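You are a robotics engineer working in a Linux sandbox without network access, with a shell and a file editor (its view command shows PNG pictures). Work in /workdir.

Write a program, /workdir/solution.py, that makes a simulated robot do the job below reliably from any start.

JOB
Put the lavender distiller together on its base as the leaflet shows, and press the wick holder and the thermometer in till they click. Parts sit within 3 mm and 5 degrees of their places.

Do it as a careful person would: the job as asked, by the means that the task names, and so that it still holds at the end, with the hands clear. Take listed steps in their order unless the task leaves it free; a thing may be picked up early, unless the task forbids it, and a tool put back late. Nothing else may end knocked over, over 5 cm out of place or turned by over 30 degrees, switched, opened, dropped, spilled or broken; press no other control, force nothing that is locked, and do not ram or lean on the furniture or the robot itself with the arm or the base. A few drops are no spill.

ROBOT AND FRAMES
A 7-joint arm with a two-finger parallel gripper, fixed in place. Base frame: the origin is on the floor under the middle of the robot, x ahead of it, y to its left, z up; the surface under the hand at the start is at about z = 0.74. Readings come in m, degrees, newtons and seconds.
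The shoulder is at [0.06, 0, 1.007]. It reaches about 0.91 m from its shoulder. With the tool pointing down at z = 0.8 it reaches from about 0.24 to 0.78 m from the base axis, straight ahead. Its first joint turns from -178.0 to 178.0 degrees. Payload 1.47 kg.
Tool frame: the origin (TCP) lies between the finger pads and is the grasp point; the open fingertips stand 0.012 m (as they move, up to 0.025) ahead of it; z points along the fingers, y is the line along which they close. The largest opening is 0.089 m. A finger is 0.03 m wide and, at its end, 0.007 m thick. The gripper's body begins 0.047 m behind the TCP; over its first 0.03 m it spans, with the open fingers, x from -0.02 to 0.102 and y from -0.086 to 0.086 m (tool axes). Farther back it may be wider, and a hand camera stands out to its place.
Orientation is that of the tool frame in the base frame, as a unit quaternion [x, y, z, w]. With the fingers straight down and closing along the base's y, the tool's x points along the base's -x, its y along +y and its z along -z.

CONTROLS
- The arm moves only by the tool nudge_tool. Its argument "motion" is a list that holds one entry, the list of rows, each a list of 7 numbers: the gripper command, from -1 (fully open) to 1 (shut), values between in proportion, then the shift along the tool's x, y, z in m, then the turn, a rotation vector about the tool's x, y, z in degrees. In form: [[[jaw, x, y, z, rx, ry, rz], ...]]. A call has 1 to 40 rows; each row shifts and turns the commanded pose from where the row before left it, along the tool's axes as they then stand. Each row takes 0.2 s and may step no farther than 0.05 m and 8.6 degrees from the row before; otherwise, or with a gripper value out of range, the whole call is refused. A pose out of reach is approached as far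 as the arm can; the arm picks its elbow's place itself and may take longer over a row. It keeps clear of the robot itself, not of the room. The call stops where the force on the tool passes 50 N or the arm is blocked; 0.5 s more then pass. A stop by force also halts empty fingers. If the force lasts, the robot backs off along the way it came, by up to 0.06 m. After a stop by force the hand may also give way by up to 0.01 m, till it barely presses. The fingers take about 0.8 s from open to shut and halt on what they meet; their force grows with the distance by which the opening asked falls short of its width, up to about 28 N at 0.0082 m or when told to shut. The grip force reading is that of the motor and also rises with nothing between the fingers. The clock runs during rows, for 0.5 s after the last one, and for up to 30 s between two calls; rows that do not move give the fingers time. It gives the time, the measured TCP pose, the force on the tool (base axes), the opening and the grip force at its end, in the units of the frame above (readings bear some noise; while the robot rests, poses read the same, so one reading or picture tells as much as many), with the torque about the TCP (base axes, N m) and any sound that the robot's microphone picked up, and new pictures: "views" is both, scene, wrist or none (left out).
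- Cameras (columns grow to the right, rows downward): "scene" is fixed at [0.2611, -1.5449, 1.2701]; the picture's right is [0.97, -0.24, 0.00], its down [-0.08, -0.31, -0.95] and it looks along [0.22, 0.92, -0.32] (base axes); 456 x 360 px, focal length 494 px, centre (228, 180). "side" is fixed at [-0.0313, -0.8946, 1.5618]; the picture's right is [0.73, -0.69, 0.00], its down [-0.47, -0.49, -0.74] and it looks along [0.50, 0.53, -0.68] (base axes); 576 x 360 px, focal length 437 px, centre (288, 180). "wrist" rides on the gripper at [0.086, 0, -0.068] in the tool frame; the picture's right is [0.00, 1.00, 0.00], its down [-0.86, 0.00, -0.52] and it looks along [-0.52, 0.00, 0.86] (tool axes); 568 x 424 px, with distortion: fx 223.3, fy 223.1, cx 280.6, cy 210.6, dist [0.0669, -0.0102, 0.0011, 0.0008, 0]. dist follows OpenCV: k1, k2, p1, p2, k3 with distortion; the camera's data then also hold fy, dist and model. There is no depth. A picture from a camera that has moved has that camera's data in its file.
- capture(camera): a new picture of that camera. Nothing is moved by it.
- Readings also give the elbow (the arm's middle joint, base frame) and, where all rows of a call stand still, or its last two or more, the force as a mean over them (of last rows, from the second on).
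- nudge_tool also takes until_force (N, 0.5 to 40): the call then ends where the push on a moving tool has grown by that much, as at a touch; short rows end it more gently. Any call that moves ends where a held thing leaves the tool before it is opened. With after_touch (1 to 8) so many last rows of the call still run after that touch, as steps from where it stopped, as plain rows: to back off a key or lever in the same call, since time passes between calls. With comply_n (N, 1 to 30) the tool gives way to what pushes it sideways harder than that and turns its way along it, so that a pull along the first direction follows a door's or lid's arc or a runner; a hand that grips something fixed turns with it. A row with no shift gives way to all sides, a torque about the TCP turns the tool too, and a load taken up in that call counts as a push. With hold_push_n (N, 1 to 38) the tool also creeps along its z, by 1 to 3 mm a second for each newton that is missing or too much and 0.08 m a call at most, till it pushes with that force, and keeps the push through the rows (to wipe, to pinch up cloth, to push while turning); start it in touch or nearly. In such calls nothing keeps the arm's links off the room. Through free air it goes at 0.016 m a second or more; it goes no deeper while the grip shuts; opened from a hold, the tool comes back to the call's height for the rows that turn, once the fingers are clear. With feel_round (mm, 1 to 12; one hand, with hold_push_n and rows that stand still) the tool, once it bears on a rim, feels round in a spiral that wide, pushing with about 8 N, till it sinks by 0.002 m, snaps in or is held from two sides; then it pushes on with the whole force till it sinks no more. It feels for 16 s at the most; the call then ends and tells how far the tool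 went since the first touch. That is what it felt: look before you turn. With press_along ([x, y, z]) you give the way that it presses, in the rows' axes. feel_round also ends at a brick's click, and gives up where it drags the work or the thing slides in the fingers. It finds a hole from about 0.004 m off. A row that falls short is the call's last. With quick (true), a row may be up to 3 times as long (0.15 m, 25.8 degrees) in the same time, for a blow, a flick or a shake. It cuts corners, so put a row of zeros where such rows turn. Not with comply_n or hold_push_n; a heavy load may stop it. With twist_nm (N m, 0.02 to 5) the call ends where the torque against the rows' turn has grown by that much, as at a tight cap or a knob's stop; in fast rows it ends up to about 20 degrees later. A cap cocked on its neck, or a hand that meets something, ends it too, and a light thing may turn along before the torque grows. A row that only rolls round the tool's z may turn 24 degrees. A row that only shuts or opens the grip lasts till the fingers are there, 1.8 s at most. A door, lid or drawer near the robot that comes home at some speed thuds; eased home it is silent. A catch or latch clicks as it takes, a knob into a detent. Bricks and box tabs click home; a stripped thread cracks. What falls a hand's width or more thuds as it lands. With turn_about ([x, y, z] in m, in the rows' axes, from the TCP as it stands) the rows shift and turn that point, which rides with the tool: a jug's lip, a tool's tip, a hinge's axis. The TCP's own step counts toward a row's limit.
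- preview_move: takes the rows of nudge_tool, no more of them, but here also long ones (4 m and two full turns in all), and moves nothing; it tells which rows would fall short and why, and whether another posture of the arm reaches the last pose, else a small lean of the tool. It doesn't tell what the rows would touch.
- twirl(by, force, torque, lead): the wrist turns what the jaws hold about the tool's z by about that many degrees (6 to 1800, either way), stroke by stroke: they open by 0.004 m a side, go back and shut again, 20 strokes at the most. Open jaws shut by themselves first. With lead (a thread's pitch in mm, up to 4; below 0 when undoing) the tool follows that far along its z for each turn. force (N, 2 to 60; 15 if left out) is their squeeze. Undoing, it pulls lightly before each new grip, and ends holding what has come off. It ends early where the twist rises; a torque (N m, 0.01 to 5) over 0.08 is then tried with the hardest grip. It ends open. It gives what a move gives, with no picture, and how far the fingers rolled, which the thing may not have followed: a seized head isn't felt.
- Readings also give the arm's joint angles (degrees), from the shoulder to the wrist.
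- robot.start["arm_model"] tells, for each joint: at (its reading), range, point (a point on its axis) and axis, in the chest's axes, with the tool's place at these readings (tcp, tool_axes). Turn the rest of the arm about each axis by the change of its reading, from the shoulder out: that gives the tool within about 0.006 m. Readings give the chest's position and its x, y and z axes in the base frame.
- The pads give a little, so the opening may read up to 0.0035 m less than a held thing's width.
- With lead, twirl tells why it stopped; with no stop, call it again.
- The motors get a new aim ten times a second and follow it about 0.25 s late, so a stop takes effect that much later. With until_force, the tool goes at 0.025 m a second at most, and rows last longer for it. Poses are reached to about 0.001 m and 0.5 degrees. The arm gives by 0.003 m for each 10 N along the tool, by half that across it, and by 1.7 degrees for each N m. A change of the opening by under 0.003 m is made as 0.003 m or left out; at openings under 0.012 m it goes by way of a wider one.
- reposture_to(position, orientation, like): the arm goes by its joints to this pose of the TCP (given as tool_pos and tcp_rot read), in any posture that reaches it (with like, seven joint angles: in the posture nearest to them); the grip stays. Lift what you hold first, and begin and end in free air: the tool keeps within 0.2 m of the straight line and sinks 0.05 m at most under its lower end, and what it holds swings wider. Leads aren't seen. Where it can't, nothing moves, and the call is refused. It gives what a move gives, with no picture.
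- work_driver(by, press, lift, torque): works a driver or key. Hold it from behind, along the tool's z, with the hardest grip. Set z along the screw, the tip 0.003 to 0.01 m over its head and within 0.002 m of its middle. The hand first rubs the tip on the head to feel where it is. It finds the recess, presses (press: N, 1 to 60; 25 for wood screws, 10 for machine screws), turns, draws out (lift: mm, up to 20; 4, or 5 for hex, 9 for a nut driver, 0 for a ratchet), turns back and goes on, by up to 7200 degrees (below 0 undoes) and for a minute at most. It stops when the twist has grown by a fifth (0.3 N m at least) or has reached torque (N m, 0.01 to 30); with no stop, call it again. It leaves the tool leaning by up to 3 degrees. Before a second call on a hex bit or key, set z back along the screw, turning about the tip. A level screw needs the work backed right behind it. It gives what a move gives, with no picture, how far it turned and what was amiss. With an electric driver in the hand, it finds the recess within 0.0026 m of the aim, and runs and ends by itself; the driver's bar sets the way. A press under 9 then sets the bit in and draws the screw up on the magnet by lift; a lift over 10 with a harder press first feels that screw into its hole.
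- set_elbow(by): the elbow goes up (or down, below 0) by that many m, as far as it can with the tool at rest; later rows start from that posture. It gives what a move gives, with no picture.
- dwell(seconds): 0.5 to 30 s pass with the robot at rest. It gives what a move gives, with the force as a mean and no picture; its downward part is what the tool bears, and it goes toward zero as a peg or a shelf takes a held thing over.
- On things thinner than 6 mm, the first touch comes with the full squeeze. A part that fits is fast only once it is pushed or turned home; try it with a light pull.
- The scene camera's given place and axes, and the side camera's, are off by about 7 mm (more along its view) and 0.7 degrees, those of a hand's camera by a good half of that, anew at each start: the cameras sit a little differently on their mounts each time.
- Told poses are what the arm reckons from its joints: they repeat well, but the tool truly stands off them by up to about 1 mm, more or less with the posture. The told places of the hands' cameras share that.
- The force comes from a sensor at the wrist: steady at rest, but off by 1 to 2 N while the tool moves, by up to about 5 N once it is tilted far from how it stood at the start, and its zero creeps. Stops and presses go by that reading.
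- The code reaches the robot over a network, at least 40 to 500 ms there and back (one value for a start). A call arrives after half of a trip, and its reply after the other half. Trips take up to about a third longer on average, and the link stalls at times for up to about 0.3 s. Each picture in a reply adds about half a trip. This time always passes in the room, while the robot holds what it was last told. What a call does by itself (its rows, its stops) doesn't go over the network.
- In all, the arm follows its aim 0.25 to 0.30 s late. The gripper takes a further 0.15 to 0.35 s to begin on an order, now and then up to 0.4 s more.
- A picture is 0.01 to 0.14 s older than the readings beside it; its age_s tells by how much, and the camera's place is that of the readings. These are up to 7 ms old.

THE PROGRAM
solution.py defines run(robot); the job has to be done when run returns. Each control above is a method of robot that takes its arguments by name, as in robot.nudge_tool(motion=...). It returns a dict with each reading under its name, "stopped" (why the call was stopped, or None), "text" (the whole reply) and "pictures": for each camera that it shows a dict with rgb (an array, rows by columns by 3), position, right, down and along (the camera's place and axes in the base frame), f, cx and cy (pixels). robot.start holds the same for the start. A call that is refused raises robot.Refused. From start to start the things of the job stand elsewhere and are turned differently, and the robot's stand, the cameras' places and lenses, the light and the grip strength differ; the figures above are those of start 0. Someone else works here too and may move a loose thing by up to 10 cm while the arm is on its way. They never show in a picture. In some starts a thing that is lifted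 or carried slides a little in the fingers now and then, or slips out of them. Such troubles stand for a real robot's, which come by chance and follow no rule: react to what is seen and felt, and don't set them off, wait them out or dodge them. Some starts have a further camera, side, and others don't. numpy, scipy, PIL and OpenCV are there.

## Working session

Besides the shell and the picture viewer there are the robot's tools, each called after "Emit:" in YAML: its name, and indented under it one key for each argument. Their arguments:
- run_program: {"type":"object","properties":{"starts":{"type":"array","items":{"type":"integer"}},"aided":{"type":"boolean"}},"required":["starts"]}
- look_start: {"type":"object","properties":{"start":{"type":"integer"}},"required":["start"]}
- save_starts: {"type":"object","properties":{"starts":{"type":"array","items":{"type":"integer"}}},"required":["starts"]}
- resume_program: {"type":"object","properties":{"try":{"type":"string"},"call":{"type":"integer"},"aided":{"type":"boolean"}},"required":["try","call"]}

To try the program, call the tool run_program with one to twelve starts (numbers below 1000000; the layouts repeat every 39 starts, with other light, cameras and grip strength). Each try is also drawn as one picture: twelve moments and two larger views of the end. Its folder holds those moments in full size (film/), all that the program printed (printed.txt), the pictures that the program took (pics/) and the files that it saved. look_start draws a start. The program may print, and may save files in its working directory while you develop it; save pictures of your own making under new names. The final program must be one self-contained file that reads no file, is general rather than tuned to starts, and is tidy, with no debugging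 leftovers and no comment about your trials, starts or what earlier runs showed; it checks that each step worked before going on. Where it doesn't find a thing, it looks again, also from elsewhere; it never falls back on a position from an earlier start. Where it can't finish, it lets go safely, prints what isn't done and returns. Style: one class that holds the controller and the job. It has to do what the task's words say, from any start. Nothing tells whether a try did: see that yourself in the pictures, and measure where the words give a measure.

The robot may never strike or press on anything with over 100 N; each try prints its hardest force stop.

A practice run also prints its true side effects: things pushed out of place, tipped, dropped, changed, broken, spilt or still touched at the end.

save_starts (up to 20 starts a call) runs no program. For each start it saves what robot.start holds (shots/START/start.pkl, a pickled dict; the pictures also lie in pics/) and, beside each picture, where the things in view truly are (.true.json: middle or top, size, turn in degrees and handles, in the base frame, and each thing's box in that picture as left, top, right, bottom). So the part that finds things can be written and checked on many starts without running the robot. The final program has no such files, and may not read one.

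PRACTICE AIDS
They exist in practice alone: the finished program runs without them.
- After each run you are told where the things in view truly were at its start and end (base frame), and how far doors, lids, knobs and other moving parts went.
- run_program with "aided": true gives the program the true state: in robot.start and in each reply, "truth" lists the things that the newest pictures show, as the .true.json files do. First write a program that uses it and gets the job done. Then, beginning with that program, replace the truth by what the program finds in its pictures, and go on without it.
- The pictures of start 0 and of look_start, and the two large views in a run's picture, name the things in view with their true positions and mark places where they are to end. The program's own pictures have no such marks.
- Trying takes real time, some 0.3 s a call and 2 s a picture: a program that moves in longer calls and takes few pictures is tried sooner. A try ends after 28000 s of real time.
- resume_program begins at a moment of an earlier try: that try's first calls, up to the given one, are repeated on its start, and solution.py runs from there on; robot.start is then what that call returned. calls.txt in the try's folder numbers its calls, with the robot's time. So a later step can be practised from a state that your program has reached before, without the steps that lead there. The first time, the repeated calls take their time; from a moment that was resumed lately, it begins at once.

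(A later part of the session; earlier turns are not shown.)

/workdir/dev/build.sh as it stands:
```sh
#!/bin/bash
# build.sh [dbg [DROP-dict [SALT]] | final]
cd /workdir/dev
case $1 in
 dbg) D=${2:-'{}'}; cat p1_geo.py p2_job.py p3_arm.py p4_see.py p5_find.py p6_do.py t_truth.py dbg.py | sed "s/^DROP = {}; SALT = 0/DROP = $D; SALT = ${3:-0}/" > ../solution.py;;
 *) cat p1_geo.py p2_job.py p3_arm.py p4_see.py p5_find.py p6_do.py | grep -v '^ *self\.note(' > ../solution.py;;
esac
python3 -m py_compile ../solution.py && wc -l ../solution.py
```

```bash
cd /workdir/dev; cat p4_see.py
```

```text
    # ------------------------------------------------------------ seeing

    def look(self):
        """Takes a picture with the hand's camera. The edges of a soft camera are brought to a common strength."""
        self.call('capture', camera='wrist')
        picture, width = self.state['pictures']['wrist'], self.state['gripper_width']
        told = camera_pose(picture)
        fingers = apply(inv(told @ self.eye) @ self.tool, corners(finger_boxes(width, width)))
        usable, tint = ~cover(self.lens, fingers, 3) & (self.lens.rays[..., 1] < 0.74), tints(picture['rgb'])
        usable[:3] = usable[:, :3] = usable[:, -3:] = False
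        if np.count_nonzero(greenish(tint)) > 5000:
            self.table_tint = np.median(tint[greenish(tint)], axis=0)
        belief = beliefs(np.float32(tint - self.table_tint))
        image = cv2.GaussianBlur(np.sqrt(picture['rgb'].astype(np.float32) + 4), (0, 0), 0.6)
        self.crispness.append(np.percentile(norm(np.dstack([image[1:, 1:] - image[:-1, 1:],
                                                            image[1:, 1:] - image[1:, :-1]]), axis=2), 99))
        image *= np.clip(4.6 / np.median(self.crispness[:10]), 1, 1.7)
        return SimpleNamespace(picture=picture, told=told, tool=self.tool, usable=usable, image=image,
                               belief=np.float16(belief), ground=belief[:, :2].max(1), telling=usable.flatten(),
                               load={self.load: self.tool @ self.held} if self.load else {})

    def in_front(self, name, view, rays):
        """How far along the rays of a view the first known thing other than the named one is met."""
        origin, first = (view.told @ self.eye)[:3, 3], np.full(len(rays), np.inf)
        for other, T in {**self.at, **view.load}.items():
            if other != name:
                near = norm(np.cross(unit(rays), apply(T, middle(other)) - origin), axis=1) < extent(other)
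                if near.any():
                    first[near] = np.minimum(first[near], cast(SHAPES[other], T, origin, rays[near])[0])
        return first

    def visible_outline(self, name, T, view):
        """Points and tangents, in a thing's frame, of the edges that a view should show of it."""
        camera, pieces = view.told @ self.eye, []
        distance = norm(apply(T, middle(name)) - camera[:3, 3])
        for solid in SHAPES[name]:
            if distance < solid.sharp:
                eye = apply(inv(T @ solid.frame), camera[:3, 3])
                points, tangents, normals = outline(solid, eye, 2.5 * distance / self.lens.f[0])
                R = solid.frame[:3, :3]
                pieces.append((apply(solid.frame, points), tangents @ R.T, normals @ R.T))
        points, tangents, normals = [np.vstack(column) for column in zip(*pieces)]
        rays = apply(T, points + 0.0004 * normals) - camera[:3, 3]
        seen = np.flatnonzero(view.usable[pixel_index(self.lens, project(self.lens, rays @ camera[:3, :3]))])
        first = np.minimum(cast(SHAPES[name], T, camera[:3, 3], rays[seen])[0], self.in_front(name, view, rays[seen]))
        return points[seen[first > 0.999]], tangents[seen[first > 0.999]]

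    def fit(self, name, start, views, spread, frame=None, reaches=(6, 4, 3, 2, 2), calibrate=False):
        """Fits a thing's outline to the edges in some views. Gives its pose and the share of the outline found.

        spread tells how far it may be off, in mm and degrees, along and about the axes of frame.
        """
        frame = pose(apply(start, middle(name))) if frame is None else frame
        pivot, axes = frame[:3, 3], frame[:3, :3]
        spread = np.r_[spread, np.repeat([4, 0.6] if calibrate else [1e-4, 1e-4], 3)]
        spread = np.r_[spread * np.tile(np.repeat([MM, np.pi / 180], 3), 2), [0.0003] * 3 * len(views)]
        x, T = np.zeros(len(spread)), start
        if calibrate:
            x[6:12] = *self.eye[:3, 3], *Rotation.from_matrix(self.eye[:3, :3]).as_rotvec()
        for round_, reach in enumerate(reaches):
            if round_ % 2 == 0:
                outlines = [self.visible_outline(name, T, view) for view in views]
            normal, pull, found = np.diag(spread ** -2), -x / spread ** 2, []
            for k, (view, (points, tangents)) in enumerate(zip(views, outlines)):
                if len(points) < 5:
                    continue
                camera = shifted(view.told @ self.eye, x[12 + 3 * k:15 + 3 * k])
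                world, R = apply(T, points), camera[:3, :3]
                local = apply(inv(camera), world)
                pixels = project(self.lens, local)
                slopes = (project(self.lens, local[:, None] + 1e-5 * np.eye(3)) - pixels[:, None]) / 1e-5
                across = unit(np.einsum('ni,nij->nj', tangents @ T[:3, :3].T @ R, slopes))[:, ::-1] * [1, -1]
                offset, weight = find_edges(view.image, pixels, across, reach)
                slope = np.einsum('nij,nj->ni', slopes, across)
                J = np.zeros((len(points), len(x)))
                J[:, :12] = np.hstack([slope @ R.T @ axes, np.cross(world - pivot, slope @ R.T) @ axes,
                                       -slope, -np.cross(local, slope)])
                J[:, 12 + 3 * k:15 + 3 * k] = -slope @ R.T
                found.append(weight * np.exp(-offset ** 2 / 1.5))
                weight = weight / (1 + (offset / (0.3 * reach)) ** 2)
                normal, pull = normal + J.T @ (J * weight[:, None]), pull + J.T @ (weight * offset)
            x += np.linalg.solve(normal, pull)
            T = swung(start, pivot, axes @ x[:3], axes @ x[3:6])
            if calibrate:
                self.eye = pose(x[6:9], Rotation.from_rotvec(x[9:12]).as_matrix())
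        return T, np.concatenate(found).mean() if found else 0.0

    def vantage(self, point, distance, bearing, lean):
        """A tool pose and posture from which the camera looks at a point, or None. At bearing 0 it is on the far side."""
        tool = turn('z', heading(point - self.pivots[0]) + bearing) @ turn('y', -lean) @ turn('z', 180) @ DOWN
        camera = tool @ self.mount
        tool[:3, 3] = point - distance * unit(camera[:3, 2] - 0.15 * camera[:3, 1]) - camera[:3, 3]
        tool = raised(tool, max(depth_in(self.maps.loose, tool[None], self.carried()).max() + 0.012, 0))
        postures, good = self.inverse(tool[None])
        return (tool, postures[0]) if good[0] and self.arm_clear(postures)[0] else None

    def views_of(self, point, choices, count):
        """Up to count views of a point, from those of the choices of distance, bearing and lean that work out."""
        views = []
        for choice in choices:
            place = self.vantage(point, *choice) if len(views) < count else None
            if place:
                with suppress(Trouble):
                    self.travel(*place)
                    views.append(self.look())
        return views

    def calibrate(self, survey):
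        """Finds how the camera truly sits on the hand, from views of the base from several sides."""
        self.update_maps()
        point, views = apply(self.at['base'], middle('base')), []
        for bearings in ((-110, -80, -50), (0, -20, 20), (110, 80, 50), (155, -155, 130, -130)):
            views += self.views_of(point, product((0.24, 0.3), bearings, (10, -10, 25, -25, 40, -40)), 1)
        views += self.views_of(point, product((0.22, 0.28), (0, 30, -30), (45, 35)), 1)
        self.align(survey + views)
        for name in list(self.at):
            self.refine(name, survey + views, 2)

    def align(self, views):
        """Fits the base and the camera's place on the hand together."""
        self.at['base'] = self.fit('base', self.at['base'], views, (6, 6, 1, 0.05, 0.05, 3),
                                   reaches=(7, 6, 5, 4, 3, 2, 2), calibrate=True)[0]

    def settle(self, name, T, views, loose):
        """Fits a thing that rests about at T, off by about loose mm, to the views that show it largest."""
        frame, swing = pose(apply(T, middle(name))), np.degrees(loose * MM / extent(name))
        spin = {'worm': 8, 'stand': 2}.get(name, 0.003) * loose
        if abs(T[2, 2]) < 0.9:
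            frame, spread = frame @ turn('z', heading(T[:3, 2])), (loose, loose, 0.5, spin, 2, swing)
        else:
            spread = (loose, loose, 0.4, 0.3, 0.3, swing if name in SYMMETRY else spin)
        sizes = np.array([self.size_in(name, T, view) for view in views])
        views = [views[k] for k in np.argsort(-sizes)[:5] if sizes[k] > 0]
        reaches = (7, 5, 3, 2, 2) if loose > 1.5 else (3, 2, 2)
        starts = T @ SPINS[::4] if name == 'worm' and loose > 1.5 else [T]
        return max((self.fit(name, start, views, spread, frame, reaches) for start in starts), key=lambda f: f[1])

    def loosened(self, name, T, quality, views):
        """A better fit than a poor one, if the thing turns out to lean on something."""
        if quality < 0.65 and name not in TINY:
            free, better = self.fit(name, T, views, (4, 4, 4, 8, 8, 8), None, (8, 7, 6, 5, 4, 3, 2, 2))
            self.note('swung', name, T, free, quality, better)
            if better > quality + 0.12:
                return free, better
        return T, quality

    def size_in(self, name, T, view):
        """The share of a thing that lies in a view's picture, over its distance."""
        local = apply(inv(view.told @ self.eye) @ T, samples(name)[0])
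        return view.usable[pixel_index(self.lens, project(self.lens, local))].mean() / norm(local.mean(0))

    def refine(self, name, views, loose, least=0.31):
        """Corrects where a thing stands, and tells whether it is there: by the share of its outline, and its colours."""
        T, quality = self.settle(name, self.at[name], views, loose)
        each = self.evidence(name, T, views)[1]
        self.note('refine', name, self.at[name], T, quality, each)
        present = quality > least and each > -0.8 or name in SMALL and each > 2
        if present:
            self.at[name] = T
        return present

    def check_load(self, view):
        """Measures how the load sits between the fingers, where it may have slid down or swung. Gives the slide."""
        name, start, closing = self.load, view.tool @ self.held, view.tool[:3, 1]
        level, pads = unit(np.cross(closing, UP)), apply(view.tool, UP * (tip(self.grasp.width) - self.grasp.depth / 2))
        frame = pose(pads, np.column_stack([level, closing, np.cross(level, closing)]))

        def slide(T):
            return apply(T @ inv(start), pads) - pads

        def likeliest(drops, swings, axis, spread, reaches):
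            starts = [swung(start, pads, -frame[:3, 2] * drop * MM, axis * np.radians(swing))
                      for drop, swing in product(drops, swings if axis.any() else [0])]
            fits = [self.fit(name, moved, [view], spread, frame, reaches) for moved in starts]
            return max(((T, share - 12 * max(norm(slide(T)) - 0.002, 0)) for T, share in fits), key=lambda f: f[1])

        if name in BY_WALL:
            spread, axis = (1.5, 0.7, 1.5, 1, 1, 4), frame[:3, 2]
        elif name == 'swan neck':
            spread, axis = (2, 0.4, 2, 2, 3, 1.5), closing
        else:
            hangs = start[2, 2] > 0.97 and name != 'worm'
            spread, axis = (0.4, 0.2, 1.5, 0.3, 0.6 if hangs else 3, 0.4), closing * (not hangs)
        T, quality = self.fit(name, start, [view], np.minimum(spread, (0.4, 0.2, 0.6, 0.3, 0.4, 1)), frame, (3, 2, 2))
        slid, better = likeliest((-1, 2) if quality > 0.6 else range(-1, 15, 3), (0, -4, 4), axis, spread,
                                 (6, 4, 3, 2, 2) if spread[0] > 1 else (4, 3, 2, 2))
        self.note('load', name, self.held, inv(view.tool) @ T, quality, inv(view.tool) @ slid, better, self.grasp)
        if better > max(quality + (0.03 if spread[0] > 1 else 0.1), 0.38):
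            T, quality = slid, better
        for axis in (closing, level) if name in BY_WALL else () if name in SMALL else [closing]:
            if quality < 0.52:
                slid, better = likeliest((0, 4, 8), np.arange(-45, 46, 2.5), axis,
                                         np.maximum(spread, (1, 0, 1.5, 2 * (axis is level), 2, 0)), (5, 3, 2, 2))
                self.note('swung', name, T, slid, quality, better)
                if better > quality + 0.1:
                    T, quality = slid, better
        self.held, view.load = inv(view.tool) @ T, {name: T}
        return slide(T) @ view.tool[:3, 2]
```

```bash
cd /workdir/dev; cat p5_find.py
```

```text
    # ------------------------------------------------------------ finding things

    def paint(self, name, T, view, most=np.inf):
        """Pixels that a thing covers in a view (flat indices, thinned to about most), their materials and weight."""
        camera = view.told @ self.eye
        pixels = np.flatnonzero(cover(self.lens, [apply(inv(camera) @ T, cloud(name, 0.008))], 2) & view.usable)
        weight = int(len(pixels) / most) + 1
        pixels = np.random.default_rng(0).permutation(pixels)[::weight]
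        stuff = cast(SHAPES[name], T, camera[:3, 3], self.lens.rays.reshape(-1, 3)[pixels] @ camera[:3, :3].T)[1]
        return pixels[stuff > 0], stuff[stuff > 0], weight

    def explain(self, view, name, T):
        """Takes a known thing out of a view's evidence. Bare wood and slate stay, as a ground for other things."""
        pixels, stuff, _ = self.paint(name, T, view)
        painted = np.zeros(view.usable.shape, int)
        painted.flat[pixels] = stuff
        view.telling &= ~grown(painted > MATERIALS.index('slate'), 8 if name == 'leaflet' else 2).ravel()
        for material in (MATERIALS.index('wood'), MATERIALS.index('slate')):
            pixels = grown(painted == material, 2).ravel()
            view.ground[pixels] = np.maximum(view.ground[pixels], view.belief[pixels, material])

    def sift(self, view, known, size):
        """Marks the pixels of a view that can tell of things up to a size, other than the known ones."""
        camera = view.told @ self.eye
        rays = self.lens.rays @ camera[:3, :3].T
        hits = camera[:3, 3] + rays * (TABLE - camera[2, 3]) / np.minimum(rays[..., 2:], -1e-3)
        on_table = grown(self.ground, int(size < 0.04))[cells(hits, 5)]
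        view.telling, view.ground = (view.usable & on_table).ravel(), np.float32(view.belief[:, 0])
        for name, T in {**known, **view.load}.items():
            self.explain(view, name, T)
        radius = 1.2 * size * self.lens.f[0] / (camera[2, 3] - TABLE)
        cores = clearance(view.ground.reshape(on_table.shape) > -1) > radius
        view.telling &= (clearance(cores) > radius + 3).ravel()

    def evidence(self, name, T, views):
        """How much the colours in some views speak for a thing at T: in all, and for each of its pixels."""
        total, count = 0.0, 0
        for view in views:
            if self.size_in(name, T, view) > 0:
                pixels, stuff, weight = self.paint(name, T, view, 1000)
                total += weight * (view.belief[pixels, stuff] - view.ground[pixels]) @ view.telling[pixels]
                count += weight * view.telling[pixels].sum()
        return total, total / (count + 30)

    def volume(self, views, area):
        """A grid over some cells of the table, with what the sifted views tell of each material at each point."""
        low, high = (np.argwhere(area).min(0) - 5) * 5 * CELL + CORNER, (np.argwhere(area).max(0) + 5) * 5 * CELL + CORNER
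        ticks = [np.arange(*axis, dtype='f4') for axis in zip([*low, TABLE + 0.004], [*high, TABLE + 0.135], VOXEL)]
        points = np.stack(np.meshgrid(*ticks, indexing='ij'), -1)
        total, weights = np.zeros((*points.shape[:3], len(MATERIALS)), 'f4'), np.full(points.shape[:3], 3, 'f4')
        for view in views:
            back, telling = np.float32(inv(view.told @ self.eye)), view.belief - view.ground[:, None]
            for k in np.array_split(np.arange(len(points)), 12):
                local = apply(back, points[k])
                pixels = np.ravel_multi_index(pixel_index(self.lens, project(self.lens, local)), view.usable.shape)
                weight = view.telling[pixels] / (np.einsum('...i,...i', local, local) + 0.02)
                total[k] += telling[pixels] * weight[..., None]
                weights[k] += weight
        total /= weights[..., None]
        feet = points[:, :, 0] - UP * 0.004
        if 'base' in self.at:
            board = SHAPES['base'][0].points[1]
            feet[(np.abs(apply(inv(self.at['base']), feet)) < board).all(2), 2] += board[2]
        i, j = np.nonzero(grown(total[:, :, :4].max((2, 3)) > 0.3, 12) & grown(area, 1)[cells(feet, 5)])
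        seeds = np.ravel_multi_index((i, j, np.where(feet[i, j, 2] > TABLE + 0.008, 2, 0), 0 * i), total.shape)
        return SimpleNamespace(values=total.ravel(), strides=np.array(total.strides[:3]) // 4, seeds=seeds, feet=feet[i, j])

    @staticmethod
    def guesses(name, volume):
        """Poses of a thing at the few places where it fits a volume best, in every way in which it can rest."""
        (points, stuff), tables, places = samples(name), [], []
        for group in stances(name) if len(volume.seeds) else ():
            best, which = np.full(len(volume.seeds), -np.inf), np.zeros(len(volume.seeds), int)
            for k, T in enumerate(group):
                offsets = np.int64(np.floor(apply(T, points) / VOXEL + [0.5, 0.5, 0.01])) @ volume.strides + stuff
                rough = volume.values.take(volume.seeds[:, None] + offsets[:16], mode='clip').mean(1)
                kept = np.flatnonzero(rough > 0)
                score = volume.values.take(volume.seeds[kept, None] + offsets, mode='clip').mean(1)
                which[kept[score > best[kept]]], best[kept] = k, np.maximum(best[kept], score)
            tables.append((group, best, which))
        overall = np.max([best for _, best, _ in tables] or [[0]], 0)
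        while overall.max() > 0.2 and len(places) < 4:
            places.append(norm(volume.feet - volume.feet[overall.argmax()], axis=1) < max(0.03, 0.8 * extent(name)))
            overall[places[-1]] = 0
        for place, (group, best, which) in product(places, tables):
            k = np.where(place, best, 0).argmax()
            if place[k] and best[k] > 0:
                yield pose(volume.feet[k]) @ group[which[k]]

    def search(self, names, views, area, least_share=0.3):
        """Looks for things on some cells of the table, in rounds.

        Those that explain most of the views are accepted first, and a poor match only where no good one is left.
        """
        names, found = [name for name in names if name not in self.at], False
        if not (names and views and area.any()):
            return
        for view in views:
            self.sift(view, self.at, max(map(extent, names)))
        queue = [(self.evidence(name, T, views)[0], name, T, None) for volume in [self.volume(views, area)]
                 for name in names for T in self.guesses(name, volume)]
        while queue:
            queue.sort(key=lambda entry: entry[0])
            promised, name, T, quality = queue.pop()
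            least = 0.3 if name in TINY else 1.0
            if name in self.at or self.evidence(name, T, views)[1] < (-0.5 if name == 'stand' else least / 2):
                continue
            if quality is None:
                T = self.centred(name, T, views, np.geomspace(0.05, 0.004, 16)) if name == 'leaflet' else T
                T, quality = self.settle(name, T, views, 4)
                T, quality = self.loosened(name, T, quality, views) if name == 'stand' else (T, quality)
            total, each = self.evidence(name, T, views)
            merit = total * (min(quality + 0.25, 1) if quality > 0.4 else quality / 100) * (1 if T[2, 2] > 0.9 else 0.85)
            doubts = sum(norm((T - other)[:2, 3]) < 0.02 for other in self.doubted[name])
            self.note('guess', name, T, total, each, quality, merit)
            if each < least or quality < max(least_share, 0.4 * found, 0.45 * (doubts > 1)):
                continue
            if merit < 0.999 * promised:
                queue.append((merit, name, T, quality))
            else:
                self.at[name], found = T, True
                self.note('found', name, T, total, each, quality, merit)
                for view in views:
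                    self.explain(view, name, T)
        if found:
            self.search(names, views, area, least_share)

    def centred(self, name, T, views, strides):
        """Moves a pose over the table, stride by stride, to where the colours speak most for it."""
        for stride in strides:
            moved = [shifted(T, polar(stride, a)) for a in range(0, 360, 60)]
            moved += [swung(T, T[:3, 3], 0, side * UP * stride / extent(name)) for side in (-1, 1) if name in FIXTURES]
            T = max([T, *moved], key=lambda other: self.evidence(name, other, views)[0])
        return T

    def identify(self, name, views):
        """Settles how a part rests, by trying every way. Tells whether it is there at all."""
        T, bulk, fits = self.at[name], cloud(name).mean(0), []
        for view, other in product(views, set(STEPS) & set(self.at) - {name}):
            self.explain(view, other, self.at[other])
        foot = pose([*apply(T, bulk)[:2], apply(T, cloud(name))[:, 2].min()]) @ turn('z', heading(T[:3, 2]))
        others = [foot @ turn('z', a) @ shifted(rest, apply(rest, bulk) * [-1, -1, 0])
                  for rest in rests(name) if name not in SYMMETRY
                  for a in range(0, 360, 360 if abs(rest[2, 2]) > 0.99 else 24 if name in SMALL else 180)]
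        rolled = [T @ turn('z', a) for a in (-30, -15, 15, 30) if name == 'stand' and abs(T[2, 2]) < 0.9]
        for start in [T, *rolled, *[self.centred(name, other, views, (0.006, 0.003)) for other in others]]:
            fitted, quality = self.settle(name, start, views, 3)
            likely = (start is T) + (name in TINY and abs(fitted[2, 2]) < 0.2)
            fits.append((quality + 0.1 * self.evidence(name, fitted, views)[1] + 0.04 * likely, fitted, quality))
        self.note('identify', name, fits)
        self.at[name] = self.loosened(name, *max(fits, key=lambda f: f[0])[1:], views)[0]
        return self.refine(name, views, 1.5)

    def sweep(self, distance, offset):
        """Views of the whole table, from two rings around the robot."""
        views, margin = [], clearance(self.ground)
        for radius, lean, bearings in ((0.42, 12, range(-120, 91, 30)), (0.70, 35, range(100, -141, -30))):
            for bearing in bearings:
                point, beyond = [polar(r, bearing - offset, TABLE) + self.pivots[0] * [1, 1, 0]
                                 for r in (radius, max(radius, 0.55))]
                if margin[cells(beyond, 5)] < 6 or not self.ground.any():
                    views += self.views_of(point, [(distance, 0, lean), (distance, 0, lean + 12)], 1)
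        return views

    def skirt(self):
        """Close views along the table's edge, from outside if possible. From within, the floor hides small things."""
        views, chosen, inside = [], [], clearance(~self.ground)
        rim = (np.argwhere((inside > 0) & (inside < 1.5)) + 0.5) * 5 * CELL + CORNER
        for point in sorted(np.insert(rim, 2, TABLE, axis=1), key=heading):
            if norm(point[:2]) < 0.85 and all(norm(point - other) > 0.16 for other in chosen):
                chosen.append(point)
                outward = heading(point - self.pivots[0])
                bearings = sorted(range(-120, 121, 30), key=lambda b: inside[cells(point + polar(0.09, outward + b), 5)])
                views += self.views_of(point, product([0.24], bearings, (0, -15, 15, 30)), 1)
        return views

    def circle(self, point, distance):
        """Three views of a point: one from above and one from either side."""
        views = []
        for bearings, leans in (((0, 30, -30), (25, 35, 45, 10)), ((70, 40, 100), (-5, 10, 45, -25)),
                                ((-70, -40, -100), (-5, 10, 45, -25))):
            views += self.views_of(point, [(distance, bearing, lean) for lean in leans for bearing in bearings], 1)
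        return views

    def search_all(self, views, area, least_share=0.3):
        for names in (FIXTURES, [name for name in STEPS if name not in SMALL], STEPS):
            self.search([name for name in names if name != self.load], views, area, least_share)

    def survey(self):
        """Finds the table and all that stands on it, and calibrates the camera."""
        views = []
        for distance, offset in ((0.48, 0), (0.52, 15)):
            if 'base' not in self.at:
                views += self.sweep(distance, offset)
                self.ground = table_top([view.picture for view in views])
                self.search(FIXTURES, views, self.ground, 0.15)
        if 'base' not in self.at:
            raise Lost('the base is nowhere to be seen')
        self.align(views)
        self.search_all(views, self.ground)
        self.calibrate(views)
        if not all(name in self.at for name in STEPS):
            self.search_all(views + self.skirt(), self.ground, 0.2)
        self.examined = {name for name, T in self.at.items() if T[2, 2] > 0.9 and name not in (*TINY, 'funnel')}

    def lose(self, name, point):
        self.at.pop(name, None)
        self.examined.discard(name)
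        self.missed[name] = np.array([*point[:2], TABLE])

    def doubt(self, name, reason):
        """Drops a sighting that may be false. One at the same spot has to be clearer from then on."""
        self.doubted[name].append(self.at[name])
        self.lose(name, self.at[name][:3, 3])
        raise Trouble(f'the {name} {reason}')

    def watch(self, view):
        """Checks in a view that the loose things around still stand where they did."""
        for name, T in list(self.at.items()):
            if name not in self.done and self.size_in(name, T, view) > 2.2 and self.evidence(name, T, [view])[1] < -1.2:
                self.note('gone', name, self.evidence(name, T, [view])[1])
                self.lose(name, T[:3, 3])
        if self.missed:
            raise Trouble(f'the {" and the ".join(self.missed)} moved')

    def find(self, wanted):
        """Looks for things near where they were missed; for the wanted one and the base, all over the table."""
        self.update_maps()
        self.rise()
        self.set_fingers(OPEN)
        base_moved = 'base' not in self.at
        while self.missed:
            name, point = self.missed.popitem()
            if name not in self.at:
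                around = np.zeros_like(self.ground)
                around[cells(point, 5)] = True
                views = self.circle(point, 0.45 if name == 'base' else 0.3)
                self.search_all(views, self.ground & (clearance(around) < 25), 0.28)
                if name == wanted and name not in self.at and not base_moved:
                    self.search_place(name, point)
                self.update_maps()
        for name, tour in product(('base', wanted), (partial(self.sweep, 0.44, 15), self.skirt, partial(self.sweep, 0.36, 0))):
            if name not in self.at:
                self.search_all(tour(), self.ground, 0.2)
                self.update_maps()
        if 'base' not in self.at:
            raise Lost('the base is nowhere to be seen')
        if base_moved:
            self.refine('base', self.circle(apply(self.at['base'], middle('base')), 0.36), 2)
            self.at.update({name: self.at['base'] @ T for name, T in self.done.items()})
        if wanted not in self.at:
            raise Lost(f'the {wanted} is nowhere to be seen')

    def search_place(self, name, point):
        """Looks whether a part that was missed at a point sits in its own place, or is caught on a rim above that."""
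        goal = self.goal(name)
        if norm(goal[:2, 3] - point[:2]) < 0.2:
            views = self.circle(apply(goal, middle(name)), 0.24)
            starts = raised([goal] * (len(STEPS[name].rims) + 1), [0, *STEPS[name].rims])
            fits = [self.loosened(name, *self.settle(name, start, views, 4), views) for start in starts]
            T, quality = max(fits, key=lambda f: f[1])
            self.note('place', name, T, quality, self.evidence(name, T, views)[1], goal)
            if quality > 0.45 and self.evidence(name, T, views)[1] > 0.3:
                self.at[name] = T
                self.examined.add(name)
```

```bash
cd /workdir/dev; cat p6_do.py
```

```text
    # ------------------------------------------------------------ taking and leaving parts

    def headroom(self, name, tool):
        """How far a tool pose has to be raised for the fingers to be clear over a part."""
        return apply(self.at[name], cloud(name))[:, 2].max() + 0.008 - apply(tool, self.carried())[:, 2].min()

    def sight(self, name, move, views):
        """Checks a part that is to be taken in the last of some views. Gives the tool's pose in the part's frame."""
        self.watch(views[-1])
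        if name in TINY and len(views) > 1:
            self.identify(name, views)
        if not self.refine(name, views[-1:], 1 if len(views) > 1 else 3):
            self.lose(name, self.at[name][:3, 3])
            raise Trouble(f'the {name} is not where it was')
        planned = move.source @ move.hold
        hold = min(move.grasp.tools, key=lambda T: norm((self.at[name] @ T - planned)[:3, :3]))
        error = (self.at[name] @ hold - planned)[:3]
        if norm(error[:, 3]) > 0.006 or norm(error[:, :3]) > 0.3:
            raise Trouble(f'the {name} stands otherwise than it seemed')
        return hold

    def give_up(self, name, move, reason, entry=None):
        """Backs out of a grip that failed, and keeps it from being tried again soon."""
        self.failed.append(move.source @ move.hold)
        self.examined.discard(name)
        if entry is not None:
            self.glide((raised(entry, max((self.aim - entry)[2, 3], 0)), 0.006))
        raise Trouble(reason)

    def pick(self, name, move):
        """Takes a part and lifts it clear."""
        self.update_maps()
        self.rise()
        self.set_fingers(move.opening)
        self.travel(move.perch, move.posture)
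        views = [view for view in [self.look()] if self.size_in(name, self.at[name], view) > 1.2]
        hold = self.sight(name, move, views) if views else move.hold
        entry = gate(name, self.at[name], self.at[name] @ hold, self.opening)
        over = self.headroom(name, entry)
        level = raised(entry, max((self.aim - entry)[2, 3], over))
        if not self.glide((level, 0.02), (raised(entry, over), 0.02), until_force=6):
            self.give_up(name, move, f'the hand met something on its way to the {name}')
        hold = self.sight(name, move, views + [self.look()])
        target = self.at[name] @ hold
        entry = gate(name, self.at[name], target, self.opening)
        above = raised(entry, self.headroom(name, entry))
        out = self.way_out(name, apply(target, hand_points(move.grasp.width, move.grasp.width)))
        if out is None:
            self.give_up(name, move, f'the {name} is caught under something')
        self.glide((above, 0.02), (raised(entry, 0.003), 0.003), (target, 0.002), until_force=3.5)
        if norm((self.tool - target)[:3, 3]) > 0.003:
            self.give_up(name, move, f'the fingers came down on the {name}', entry)
        self.set_fingers(0)
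        self.note('width', name, self.state['gripper_width'], move.grasp.width)
        if not -0.0045 < self.state['gripper_width'] - move.grasp.width < 0.002:
            self.set_fingers(move.opening)
            self.give_up(name, move, f'the fingers missed the {name}', entry)
        self.origin = self.at.pop(name)
        self.done.pop(name, None)
        error = inv(self.tool) @ self.origin @ hold
        self.load, self.grasp = name, move.grasp
        self.held = self.taken = pose(error[:3, 3] * [1, 0, 1]) @ turn('y', np.degrees(error[0, 2])) @ inv(hold)
        self.update_maps()
        if out.any():
            self.glide((raised(self.aim, 0.004), 0.002), (shifted(self.aim, out + UP * 0.004), 0.004), until_force=6)
        self.rise()
        if self.check_load(self.look()) > max(0.003, self.grasp.depth - 0.005):
            raise Trouble(f'the {name} is about to slide out of the fingers')

    def berth(self, targets):
        """The easiest of the poses targets, or of their like, to take the load to, and the pose and posture above it."""
        name = self.load
        goals = (targets[:, None] @ SPINS[::24 // SYMMETRY.get(name, 24)]).reshape(-1, 4, 4)
        for margin in (0.0003, -0.003, -0.008) if len(goals) else ():
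            costs, perches, postures = self.stance(name, goals @ inv(self.held), self.grasp.width, LEAVING,
                                                   apply(self.held, cloud(name, 0.008)), margin)
            k = (costs + np.abs(postures - self.posture).max(1) / 400).argmin()
            if costs[k] < np.inf:
                return goals[k], perches[k], postures[k]
        self.failed.append(self.origin @ inv(self.taken))
        raise Trouble(f'the {name} cannot be set down as it is held')

    def lower(self, target, entry):
        """Lowers the tool to a pose, softly for the last stretch entry. Gives the height at which it was stopped."""
        height = self.aim[2, 3] - target[2, 3]
        legs = (raised(target, height), 0.01), (raised(target, min(height, entry + 0.004)), 0.02)
        return self.sink(target) if self.glide(*legs, until_force=5) else self.tool[2, 3] - target[2, 3]

    def sink(self, target):
        """Goes down to a pose, and farther if need be, until something bears the load. Gives the height over the pose."""
        for depth in (0.004, 0.014):
            legs = (raised(target, self.aim[2, 3] - target[2, 3]), 0.002), (raised(target, -depth), 0.0015)
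            if not self.glide(*legs, until_force=3.5):
                self.note('sink', self.load, (self.tool - target)[:3, 3], self.state['ft_force'], self.state['moment'])
                return self.tool[2, 3] - target[2, 3]
        raise Trouble('nothing is there to bear the part')

    def insert(self, name, goal):
        """Lowers the load into its place, feeling round for the opening where it catches."""
        target, step = goal @ inv(self.held), STEPS[name]
        rim, self.heard = step.rims[0], ''
        height = self.lower(target, step.rims[-1])
        for k, offset in enumerate(FEELING):
            if step.click and height < rim + 0.001:
                self.press((10,))
                height = self.tool[2, 3] - target[2, 3]
            if height < (rim - 0.003 if step.click else min(rim - 0.0018, 0.008) if k > 6 else min(rim / 2, 0.0035)):
                return
            self.glide((raised(self.aim, height - (self.aim - target)[2, 3] + 0.002), 0.005))
            if k % 7 == 0:
                self.check_load(self.look())
                target = goal @ inv(self.held)
                if norm((target - self.aim)[:3, :3]) > 0.17:
                    raise Trouble(f'the {name} turned in the fingers')
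            height = self.sink(shifted(target, offset))
        raise Trouble(f'the {name} does not go in')

    def press(self, forces):
        """Pushes down, harder and harder, until a click is heard, and tells whether it was.

        The rows lean the way in which the joints give under the push, so that the tool stays over its spot.
        """
        start, posture = self.aim, self.posture
        (tool,), (points,), (axes,) = self.forward(posture[None])
        levers = np.cross(axes, tool[:3, 3] - points)[:, 2]
        for force in forces:
            if not self.clicked:
                half = 0.005 + 0.0002 * force
                way = self.forward((posture - np.degrees(levers * half / (levers @ levers)))[None])[0][0] @ inv(tool)
                self.glide((raised(way @ start, -half), 0.0012), until_force=force)
                start = raised(start, (self.tool - start)[2, 3])
                self.note('press', self.load, force, (self.tool - start)[:3, 3], self.heard, self.tool[2, 3], self.state['ft_force'])
                self.glide((start, 0.004))
        return self.clicked

    @property
    def clicked(self):
        return 'snap' in self.heard or 'click' in self.heard

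    def press_home(self, name):
        """Presses a part that sits in its opening with the fingertips."""
        click = STEPS[name].click
        slope, face = self.aim[2, 0], apply(self.at[name], UP * click.face)
        edge = np.array([-0.014 * np.sign(slope) * (abs(slope) > 0.05), 0, tip(click.gap)])
        target = shifted(self.aim, face - apply(self.aim, edge))
        over = raised(target, apply(self.at[name], cloud(name))[:, 2].max() - face[2] + 0.008)
        self.opening = click.gap
        self.glide((raised(self.aim, max((over - self.aim)[2, 3], 0)), 0.006))
        self.glide((over, 0.006), until_force=5)
        if abs(self.sink(target) - 0.003) < 0.0065:
            self.press((26, 35))

    def release(self, goal, play=LEAVING):
        """Opens the fingers and draws them off the part, upward. Gives a view of what they left."""
        name, self.load = self.load, None
        self.at[name] = shifted(goal, (self.tool @ self.held - goal)[:3, 3] * [1, 1, 0])
        self.set_fingers(self.grasp.width + (TAKING if name == 'swan neck' else play))
        away = gate(name, self.at[name], self.aim, self.opening)
        self.glide((away, 0.006), (raised(away, max(self.headroom(name, away), 0)), 0.006))
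        self.update_maps()
        return self.look()

    def step_back(self):
        """Takes the hand up and gives a view from there."""
        self.rise()
        return self.look()

    def approach(self, targets):
        """Carries the load over the easiest of the poses targets. Gives that pose and a view from there."""
        goal, perch, posture = self.berth(targets)
        self.travel(perch, posture)
        view = self.look()
        self.check_load(view)
        return goal, view

    def set_down(self, targets):
        """Leaves the load at one of the poses targets, off its place."""
        name = self.load
        goal, _ = self.approach(targets)
        self.lower(goal @ inv(self.held), 0.012 if name in IN_HOLDER else 0.004)
        views = [self.release(goal, TAKING if name in TOPPLING else LEAVING), self.step_back()]
        if not (self.grasp.firm and (self.identify(name, views) if name in SMALL else self.refine(name, views, 2))):
            self.lose(name, goal[:3, 3])

    def put_back(self):
        """Leaves the load where it came from, or else on any free patch, in the way in which it hangs."""
        try:
            self.set_down(self.origin[None])
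        except Trouble as trouble:
            if not self.load:
                raise
            print(trouble)
            self.set_down(self.spots(self.load, grounded(self.load, self.tool @ self.held), 12))

    def install(self, name):
        """Leaves the load at its place in the distiller."""
        planned, step = self.goal(name), STEPS[name]
        goal, view = self.approach(planned[None])
        if angle(self.held[1, :3], self.taken[1, :3]) > 10:
            raise Trouble(f'the {name} hangs askew in the fingers')
        in_view = self.size_in('base', self.at['base'], view) > 0.5
        if in_view and not (self.refine('base', [view], 0.6, 0.5) or self.refine('base', [view], 3)):
            self.lose('base', self.at['base'][:3, 3])
            raise Trouble('the base is not where it was')
        for on in {guide[0] for guide in step.guides} - {'base'}:
            self.refine(on, [view], 0.6)
        goal = self.goal(name) @ inv(planned) @ goal
        self.insert(name, goal)
        if step.click:
            self.press(step.click.pushes)
        views = [self.release(goal)]
        for _ in range(3 if step.click else 0):
            if not self.clicked:
                self.press_home(name)
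        views.append(self.step_back())
        self.note('placed', name, goal, *self.fit(name, self.at[name], views, (2, 2, 3, 3, 3, 1), None, (5, 4, 3, 2, 2)))
        if not (self.refine(name, views, 1.5) or self.refine(name, self.circle(goal[:3, 3], 0.24), 3)):
            self.lose(name, goal[:3, 3])
        if name not in self.at or not self.in_place(name):
            raise Trouble(f'the {name} did not stay in its place')
        if step.click and not self.clicked:
            raise Lost(f'the {name} does not click')
        self.done[name] = inv(self.at['base']) @ self.at[name]

    def in_place(self, name):
        """Whether a part stands where it belongs, as far as the pictures can tell."""
        T, goal = self.at[name], self.goal(name)
        off = apply(T - goal, middle(name))
        period = 360 / SYMMETRY.get(name, 360)
        turned = abs((heading(T[:3, 0]) - heading(goal[:3, 0]) + period / 2) % period - period / 2)
        return norm(off[:2]) < 0.0035 and abs(off[2]) < 0.003 and max(angle(T[:3, 2], goal[:3, 2]), turned) < 5

    def examine(self, name):
        """Looks at a part from three sides, to learn how it rests."""
        self.update_maps()
        if not self.identify(name, self.circle(apply(self.at[name], middle(name)), 0.2)):
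            self.doubt(name, 'is not where it seemed to be')
        self.examined.add(name)

    def inspect(self):
        """Looks the distiller over. A part that does not show in its place is sought on the table, to be mounted anew."""
        self.shaken = False
        self.update_maps()
        views, around = self.circle(apply(self.at['base'], UP * 0.08), 0.33), []
        for name in list(self.done):
            T = self.at[name]
            showing = sum(len(self.visible_outline(name, T, view)[0]) for view in views) > 60
            self.note('inspect', name, self.evidence(name, T, views)[1], self.settle(name, T, views, 1.5), showing)
            if showing and self.settle(name, T, views, 1.5)[1] < 0.33:
                around = around or self.sweep(0.4, 0)
                del self.at[name]
                self.search([name], around, self.ground, 0.35)
                if name in self.at and not self.in_place(name):
                    print(f'the {name} was knocked off')
                    del self.done[name]
                    self.examined.discard(name)
                else:
                    self.at[name] = T

    # ------------------------------------------------------------ the job

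    def on_base(self):
        """The loose parts that lie on the base or reach over it."""
        board = SHAPES['base'][0].points[1, :2]
        return [name for name in STEPS if name in self.at and name not in self.done
                and (np.abs(apply(inv(self.at['base']) @ self.at[name], cloud(name))[:, :2]) < board - 0.004).all(1).any()]

    def in_the_way(self, name):
        """The nearest of the parts that keep the hand from a part: a loose one, or else one that bears no other."""
        loose = [other for other in STEPS if other in self.at and other not in (name, *self.done, *IN_HOLDER)]
        bearing = {guide[0] for other in self.done for guide in STEPS[other].guides}
        topmost = [other for other in self.done if other not in bearing and not STEPS[other].click]
        known = self.at
        try:
            for others in (loose, topmost):
                others.sort(key=lambda other: norm((known[other] - known[name])[:2, 3]) - extent(other))
                for count in range(1, min(len(others), 3) + 1):
                    self.at = {other: T for other, T in known.items() if other not in others[:count]}
                    if self.plan(name):
                        return others[count - 1]
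        finally:
            self.at = known
        return None

    def next_move(self, name):
        """The part to move next on the way to mounting the named one, and how."""
        for other in self.on_base():
            move = other != name and self.plan(other, shun=self.at['base'][:3, 3])
            if move:
                return other, move
        part, move = name, self.plan(name)
        if not move:
            part = self.in_the_way(name)
            move = part and self.plan(part, shun=self.at[name][:3, 3])
        if not move:
            self.doubt(name, 'cannot be taken as it seems to lie')
        return part, move

    def advance(self, name):
        """Does the next thing that brings a part toward its place."""
        if self.load:
            self.put_back()
        if self.missed or name not in self.at:
            self.find(name)
        if self.shaken:
            self.inspect()
            return
        if self.in_place(name) and (self.clicked or not STEPS[name].click):
            self.done[name] = inv(self.at['base']) @ self.at[name]
            return
        if name not in self.examined:
            self.examine(name)
        part, move = self.next_move(name)
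        self.note('plan', part, move)
        self.pick(part, move)
        if move.final:
            self.install(part)
        else:
            self.set_down(move.targets)

    def assemble(self):
        """Works on the first part that is not mounted, until none is left."""
        tries = dict.fromkeys(STEPS, 0)
        self.survey()
        while self.left():
            name = self.left()[0]
            tries[name] += 1
            if tries[name] > 16:
                raise Lost(f'the {name} could not be mounted')
            try:
                self.advance(name)
                if not self.left():
                    self.inspect()
            except Trouble as trouble:
                print(trouble)

    def left(self):
        return [name for name in STEPS if name not in self.done]

    def retire(self):
        """Puts down what is still held and takes the hand clear of everything."""
        try:
            if self.load:
                self.put_back()
        except Trouble as trouble:
            print(trouble)
        if self.load:
            goal = self.tool @ self.held
            self.glide((raised(self.aim, TABLE - goal[2, 3] - 0.02), 0.02), until_force=4)
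            self.release(self.tool @ self.held)
        self.rise()
        self.glide((raised(self.aim, 0.03), 0.02))

    def run(self):
        """Does the job. Whatever ends it, the hand is left empty and clear."""
        for stage in (self.assemble, self.retire):
            try:
                stage()
            except Exception as reason:
                print(reason)
        print('Not done: ' + ', '.join(self.left()) if self.left() else 'The distiller is assembled.')


def run(robot):
    Distiller(robot).run()
```

```bash
cd /workdir; ls runs | tail -12; cat runs/024_start60/printed.txt; grep -n -i "lid" runs/024_start60/notes.txt | cut -c1-260 | tail -50
```

```text
023_start36
023_start37
024_start41
024_start42
024_start46
024_start51
024_start60
024_start64
024_start65
024_start68
024_start70
024_start71
the fingers missed the lid
the lid is not where it seemed to be
The distiller is assembled.
calls 488 pics 140 real 1071 cpu 112 sim 977.4 eye [-0.9 -0.5  2.1] [ 0.2  0.  -0.2]
8:35 refine lid moved [ 0.2 -0.4  0.6] [ 0.1 -0.1  0. ] q 0.77 e 2.8 vs truth [ 1.5 -1.8  1. ]
117:218 load stand moved [ 0.2  0.2 -0. ] q 0.75 alt [ 0.1  0.7 -0. ] [0.  0.1 0.4] q 0.78 SLID vs truth [ 0.4  1.2 -0.7] tilt 0.1/0.0
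138:253 load bucket moved [-0.5  0.1  0.8] q 0.40 alt [-0.3  1.1 -0.5] [0.1 0.  0.3] q 0.70 SLID vs truth [-0.5  0.5  1.1] tilt 0.4/0.0
179:320 plan lid True cost 1.9 lean 24 [ 4. 49.  0. 63. -3. 44.  6.]
180:324 refine lid moved [-0.3 -0.1  0.1] [ 0.1 -0.   0. ] q 0.81 e 3.2 vs truth [ 1.2 -1.9  1.1]
181:326 refine lid moved [-0.5  0.2 -0. ] [ 0.1 -0.3  0. ] q 0.75 e 3.3 vs truth [ 0.7 -1.7  1.1]
182:328 width lid 0.0 of 32.0
183:## the fingers missed the lid
184:341 identify lid -0.06 tilt 179 off 179; -0.07 tilt 93 off 93; -0.07 tilt 88 off 88;
185:341 swung lid [ 2.6  3.7 -6.2] [-13.1  -1.    0. ] q 0.10 -> 0.12
186:341 refine lid moved [ 0.4 -0.  -0.1] [-0. -0.  0.] q 0.10 e -1.6 vs truth [-55.4   7.7   0.6]
187:## the lid is not where it seemed to be
188:350 found lid 33675 e 3.4 q 0.83 at [900.9  44.3] tilt 0 vs truth [ 0.9 -1.6  0.3] tilt 0
189:360 identify lid 1.20 tilt 0 off 0; 0.74 tilt 179 off 179; 0.38 tilt 89 off 89;
190:360 refine lid moved [-0.  -0.   0.2] [-0.  -0.1  0. ] q 0.85 e 3.1 vs truth [ 0.6 -1.6  1. ]
191:360 plan lid True cost 2.3 lean 40 [ 3. 57.  0. 58. -6. 25.  7.]
192:364 refine lid moved [0.4 0.3 0.2] [ 0. -0.  0.] q 0.83 e 3.1 vs truth [ 1.  -1.4  1.2]
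193:366 refine lid moved [-0.4 -0.1 -0.2] [ 0.1 -0.2  0. ] q 0.89 e 3.2 vs truth [ 0.6 -1.5  1. ]
194:368 width lid 31.4 of 32.0
195:370 load lid moved [ 0.3  0.6 -0.3] q 0.70 alt [ 0.4  0.6 -0.4] [-0.   0.1 -0.4] q 0.81  vs truth [0.3 0.7 0. ] tilt 0.9/0.0
196:373 load lid moved [-0.9  0.1  0.6] q 0.83 alt [-1.2  0.2  0.9] [ 0.1 -0.3  0. ] q 0.84  vs truth [ 0.3  1.6 -1.2] tilt 0.4/1.0
199:375 sink lid [ 0.9  0.6 24.6] [-1.2, 1.6, -0.3] [-0.22, -0.13, -0.19]
200:377 load lid moved [-0.4  0.2 -0.3] q 0.86 alt [-0.4  0.2 -0.3] [ 0.1 -0.6 -0. ] q 0.87  vs truth [-0.5  1.1 -0.6] tilt 0.2/1.0
201:378 sink lid [ 0.9  0.6 24.4] [-0.6, 1.7, -0.2] [-0.22, -0.13, -0.18]
202:380 sink lid [ 0.6  0.5 24.2] [-1.1, 1.8, -0.1] [-0.23, -0.13, -0.19]
203:382 sink lid [ 0.3  0.  24.4] [-1.2, 1.5, -0.4] [-0.17, -0.16, -0.18]
204:384 sink lid [ 0.5  0.6 24.4] [-0.8, 1.8, -0.4] [-0.2, -0.12, -0.18]
205:386 sink lid [ 0.7  0.2 24.3] [-0.4, 2.1, 0.1] [-0.27, -0.09, -0.21]
206:388 sink lid [ 0.5 -0.1  0.5] [-1.2, 1.8, -0.3] [-0.19, -0.15, -0.16]
207:393 placed lid free [-0.7 -1.8 -0.1] tilt 0.7 q 0.78 true [ 75.5  -1.4 184.3] tilt 0.0 seen [ 74.1   0.6 184.3]
208:393 refine lid moved [-0.9 -0.7 -0.1] [-0.1 -0.  -0. ] q 0.78 e 3.1 vs truth [ 1.3 -1.4 -0. ]
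227:427 load swan neck moved [0.3 0.  0.3] q 0.36 alt [ 0.9 -5.1 -0.2] [ 3.6 -0.5  0.2] q 0.75 SLID vs truth [ 0.1  0.5 -0.2] tilt 0.1/1.0
232:431 load swan neck moved [ 0.6 -0.5 -0.7] q 0.52 alt [-2.7  3.  -0.2] [-2.1 -2.1  0.5] q 0.67 SLID vs truth [ 1.4 -1.8 -1.4] tilt 0.2/5.0
240:446 load swan neck moved [-0.1  0.1  0. ] q 0.64 alt [2.6 1.9 2.7] [-1.3  2.9 -0. ] q 0.73 SLID vs truth [ 0.3 -0.3 -0.2] tilt 0.4/4.0
248:462 load thermometer moved [-0.2  0.1 -0.3] q 0.40 alt [-0.5  0.3 -0.6] [-0.2 -0.5 -0. ] q 0.53 SLID vs truth [ 1.2  0.2 -0.2] tilt 0.3/0.0
268:487 inspect lid e 2.8 q 0.68 [ 0.3  0.1 -0. ] True
```

```bash
cd /workdir/dev; ./build.sh final; awk 'length > 120 {print FILENAME": "FNR": "length}' ../solution.py; python3 -m pyflakes ../solution.py 2>&1 | head; python3 -m flake8 --version 2>&1 | head -1; python3 -m pylint --version 2>&1 | head -1; cat ed.py
```

```text
1807 ../solution.py
../solution.py: 547: 125
../solution.py: 734: 123
../solution.py: 747: 123
../solution.py: 753: 124
../solution.py: 890: 122
../solution.py: 910: 128
../solution.py: 980: 124
../solution.py: 1081: 122
../solution.py: 1144: 121
../solution.py: 1234: 122
../solution.py: 1253: 124
../solution.py: 1300: 121
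../solution.py: 1357: 121
../solution.py: 1425: 127
../solution.py: 1518: 121
../solution.py: 1537: 122
../solution.py: 1685: 122
../solution.py: 1709: 123
python3.13: No module named pyflakes
python3.13: No module named flake8
python3.13: No module named pylint
def sub(f,a,b,n=1):
    s=open(f).read(); assert s.count(a)>=1,(f,a); open(f,'w').write(s.replace(a,b) if n==0 else s.replace(a,b,n))
def method(f,name,new):
    s=open(f).read(); i=s.index('    def %s('%name); j=s.find('\n    def ',i+5); k=s.find('\n    # ----',i); m=s.find('\n    @',i); e=s.find('\n\ndef ',i)
    j=min([x for x in (j,k,m,e) if x>0] or [len(s)])
    open(f,'w').write(s[:i]+new.strip('\n')+'\n'+s[j:] if new.strip() else s[:i]+s[j+1:])
```

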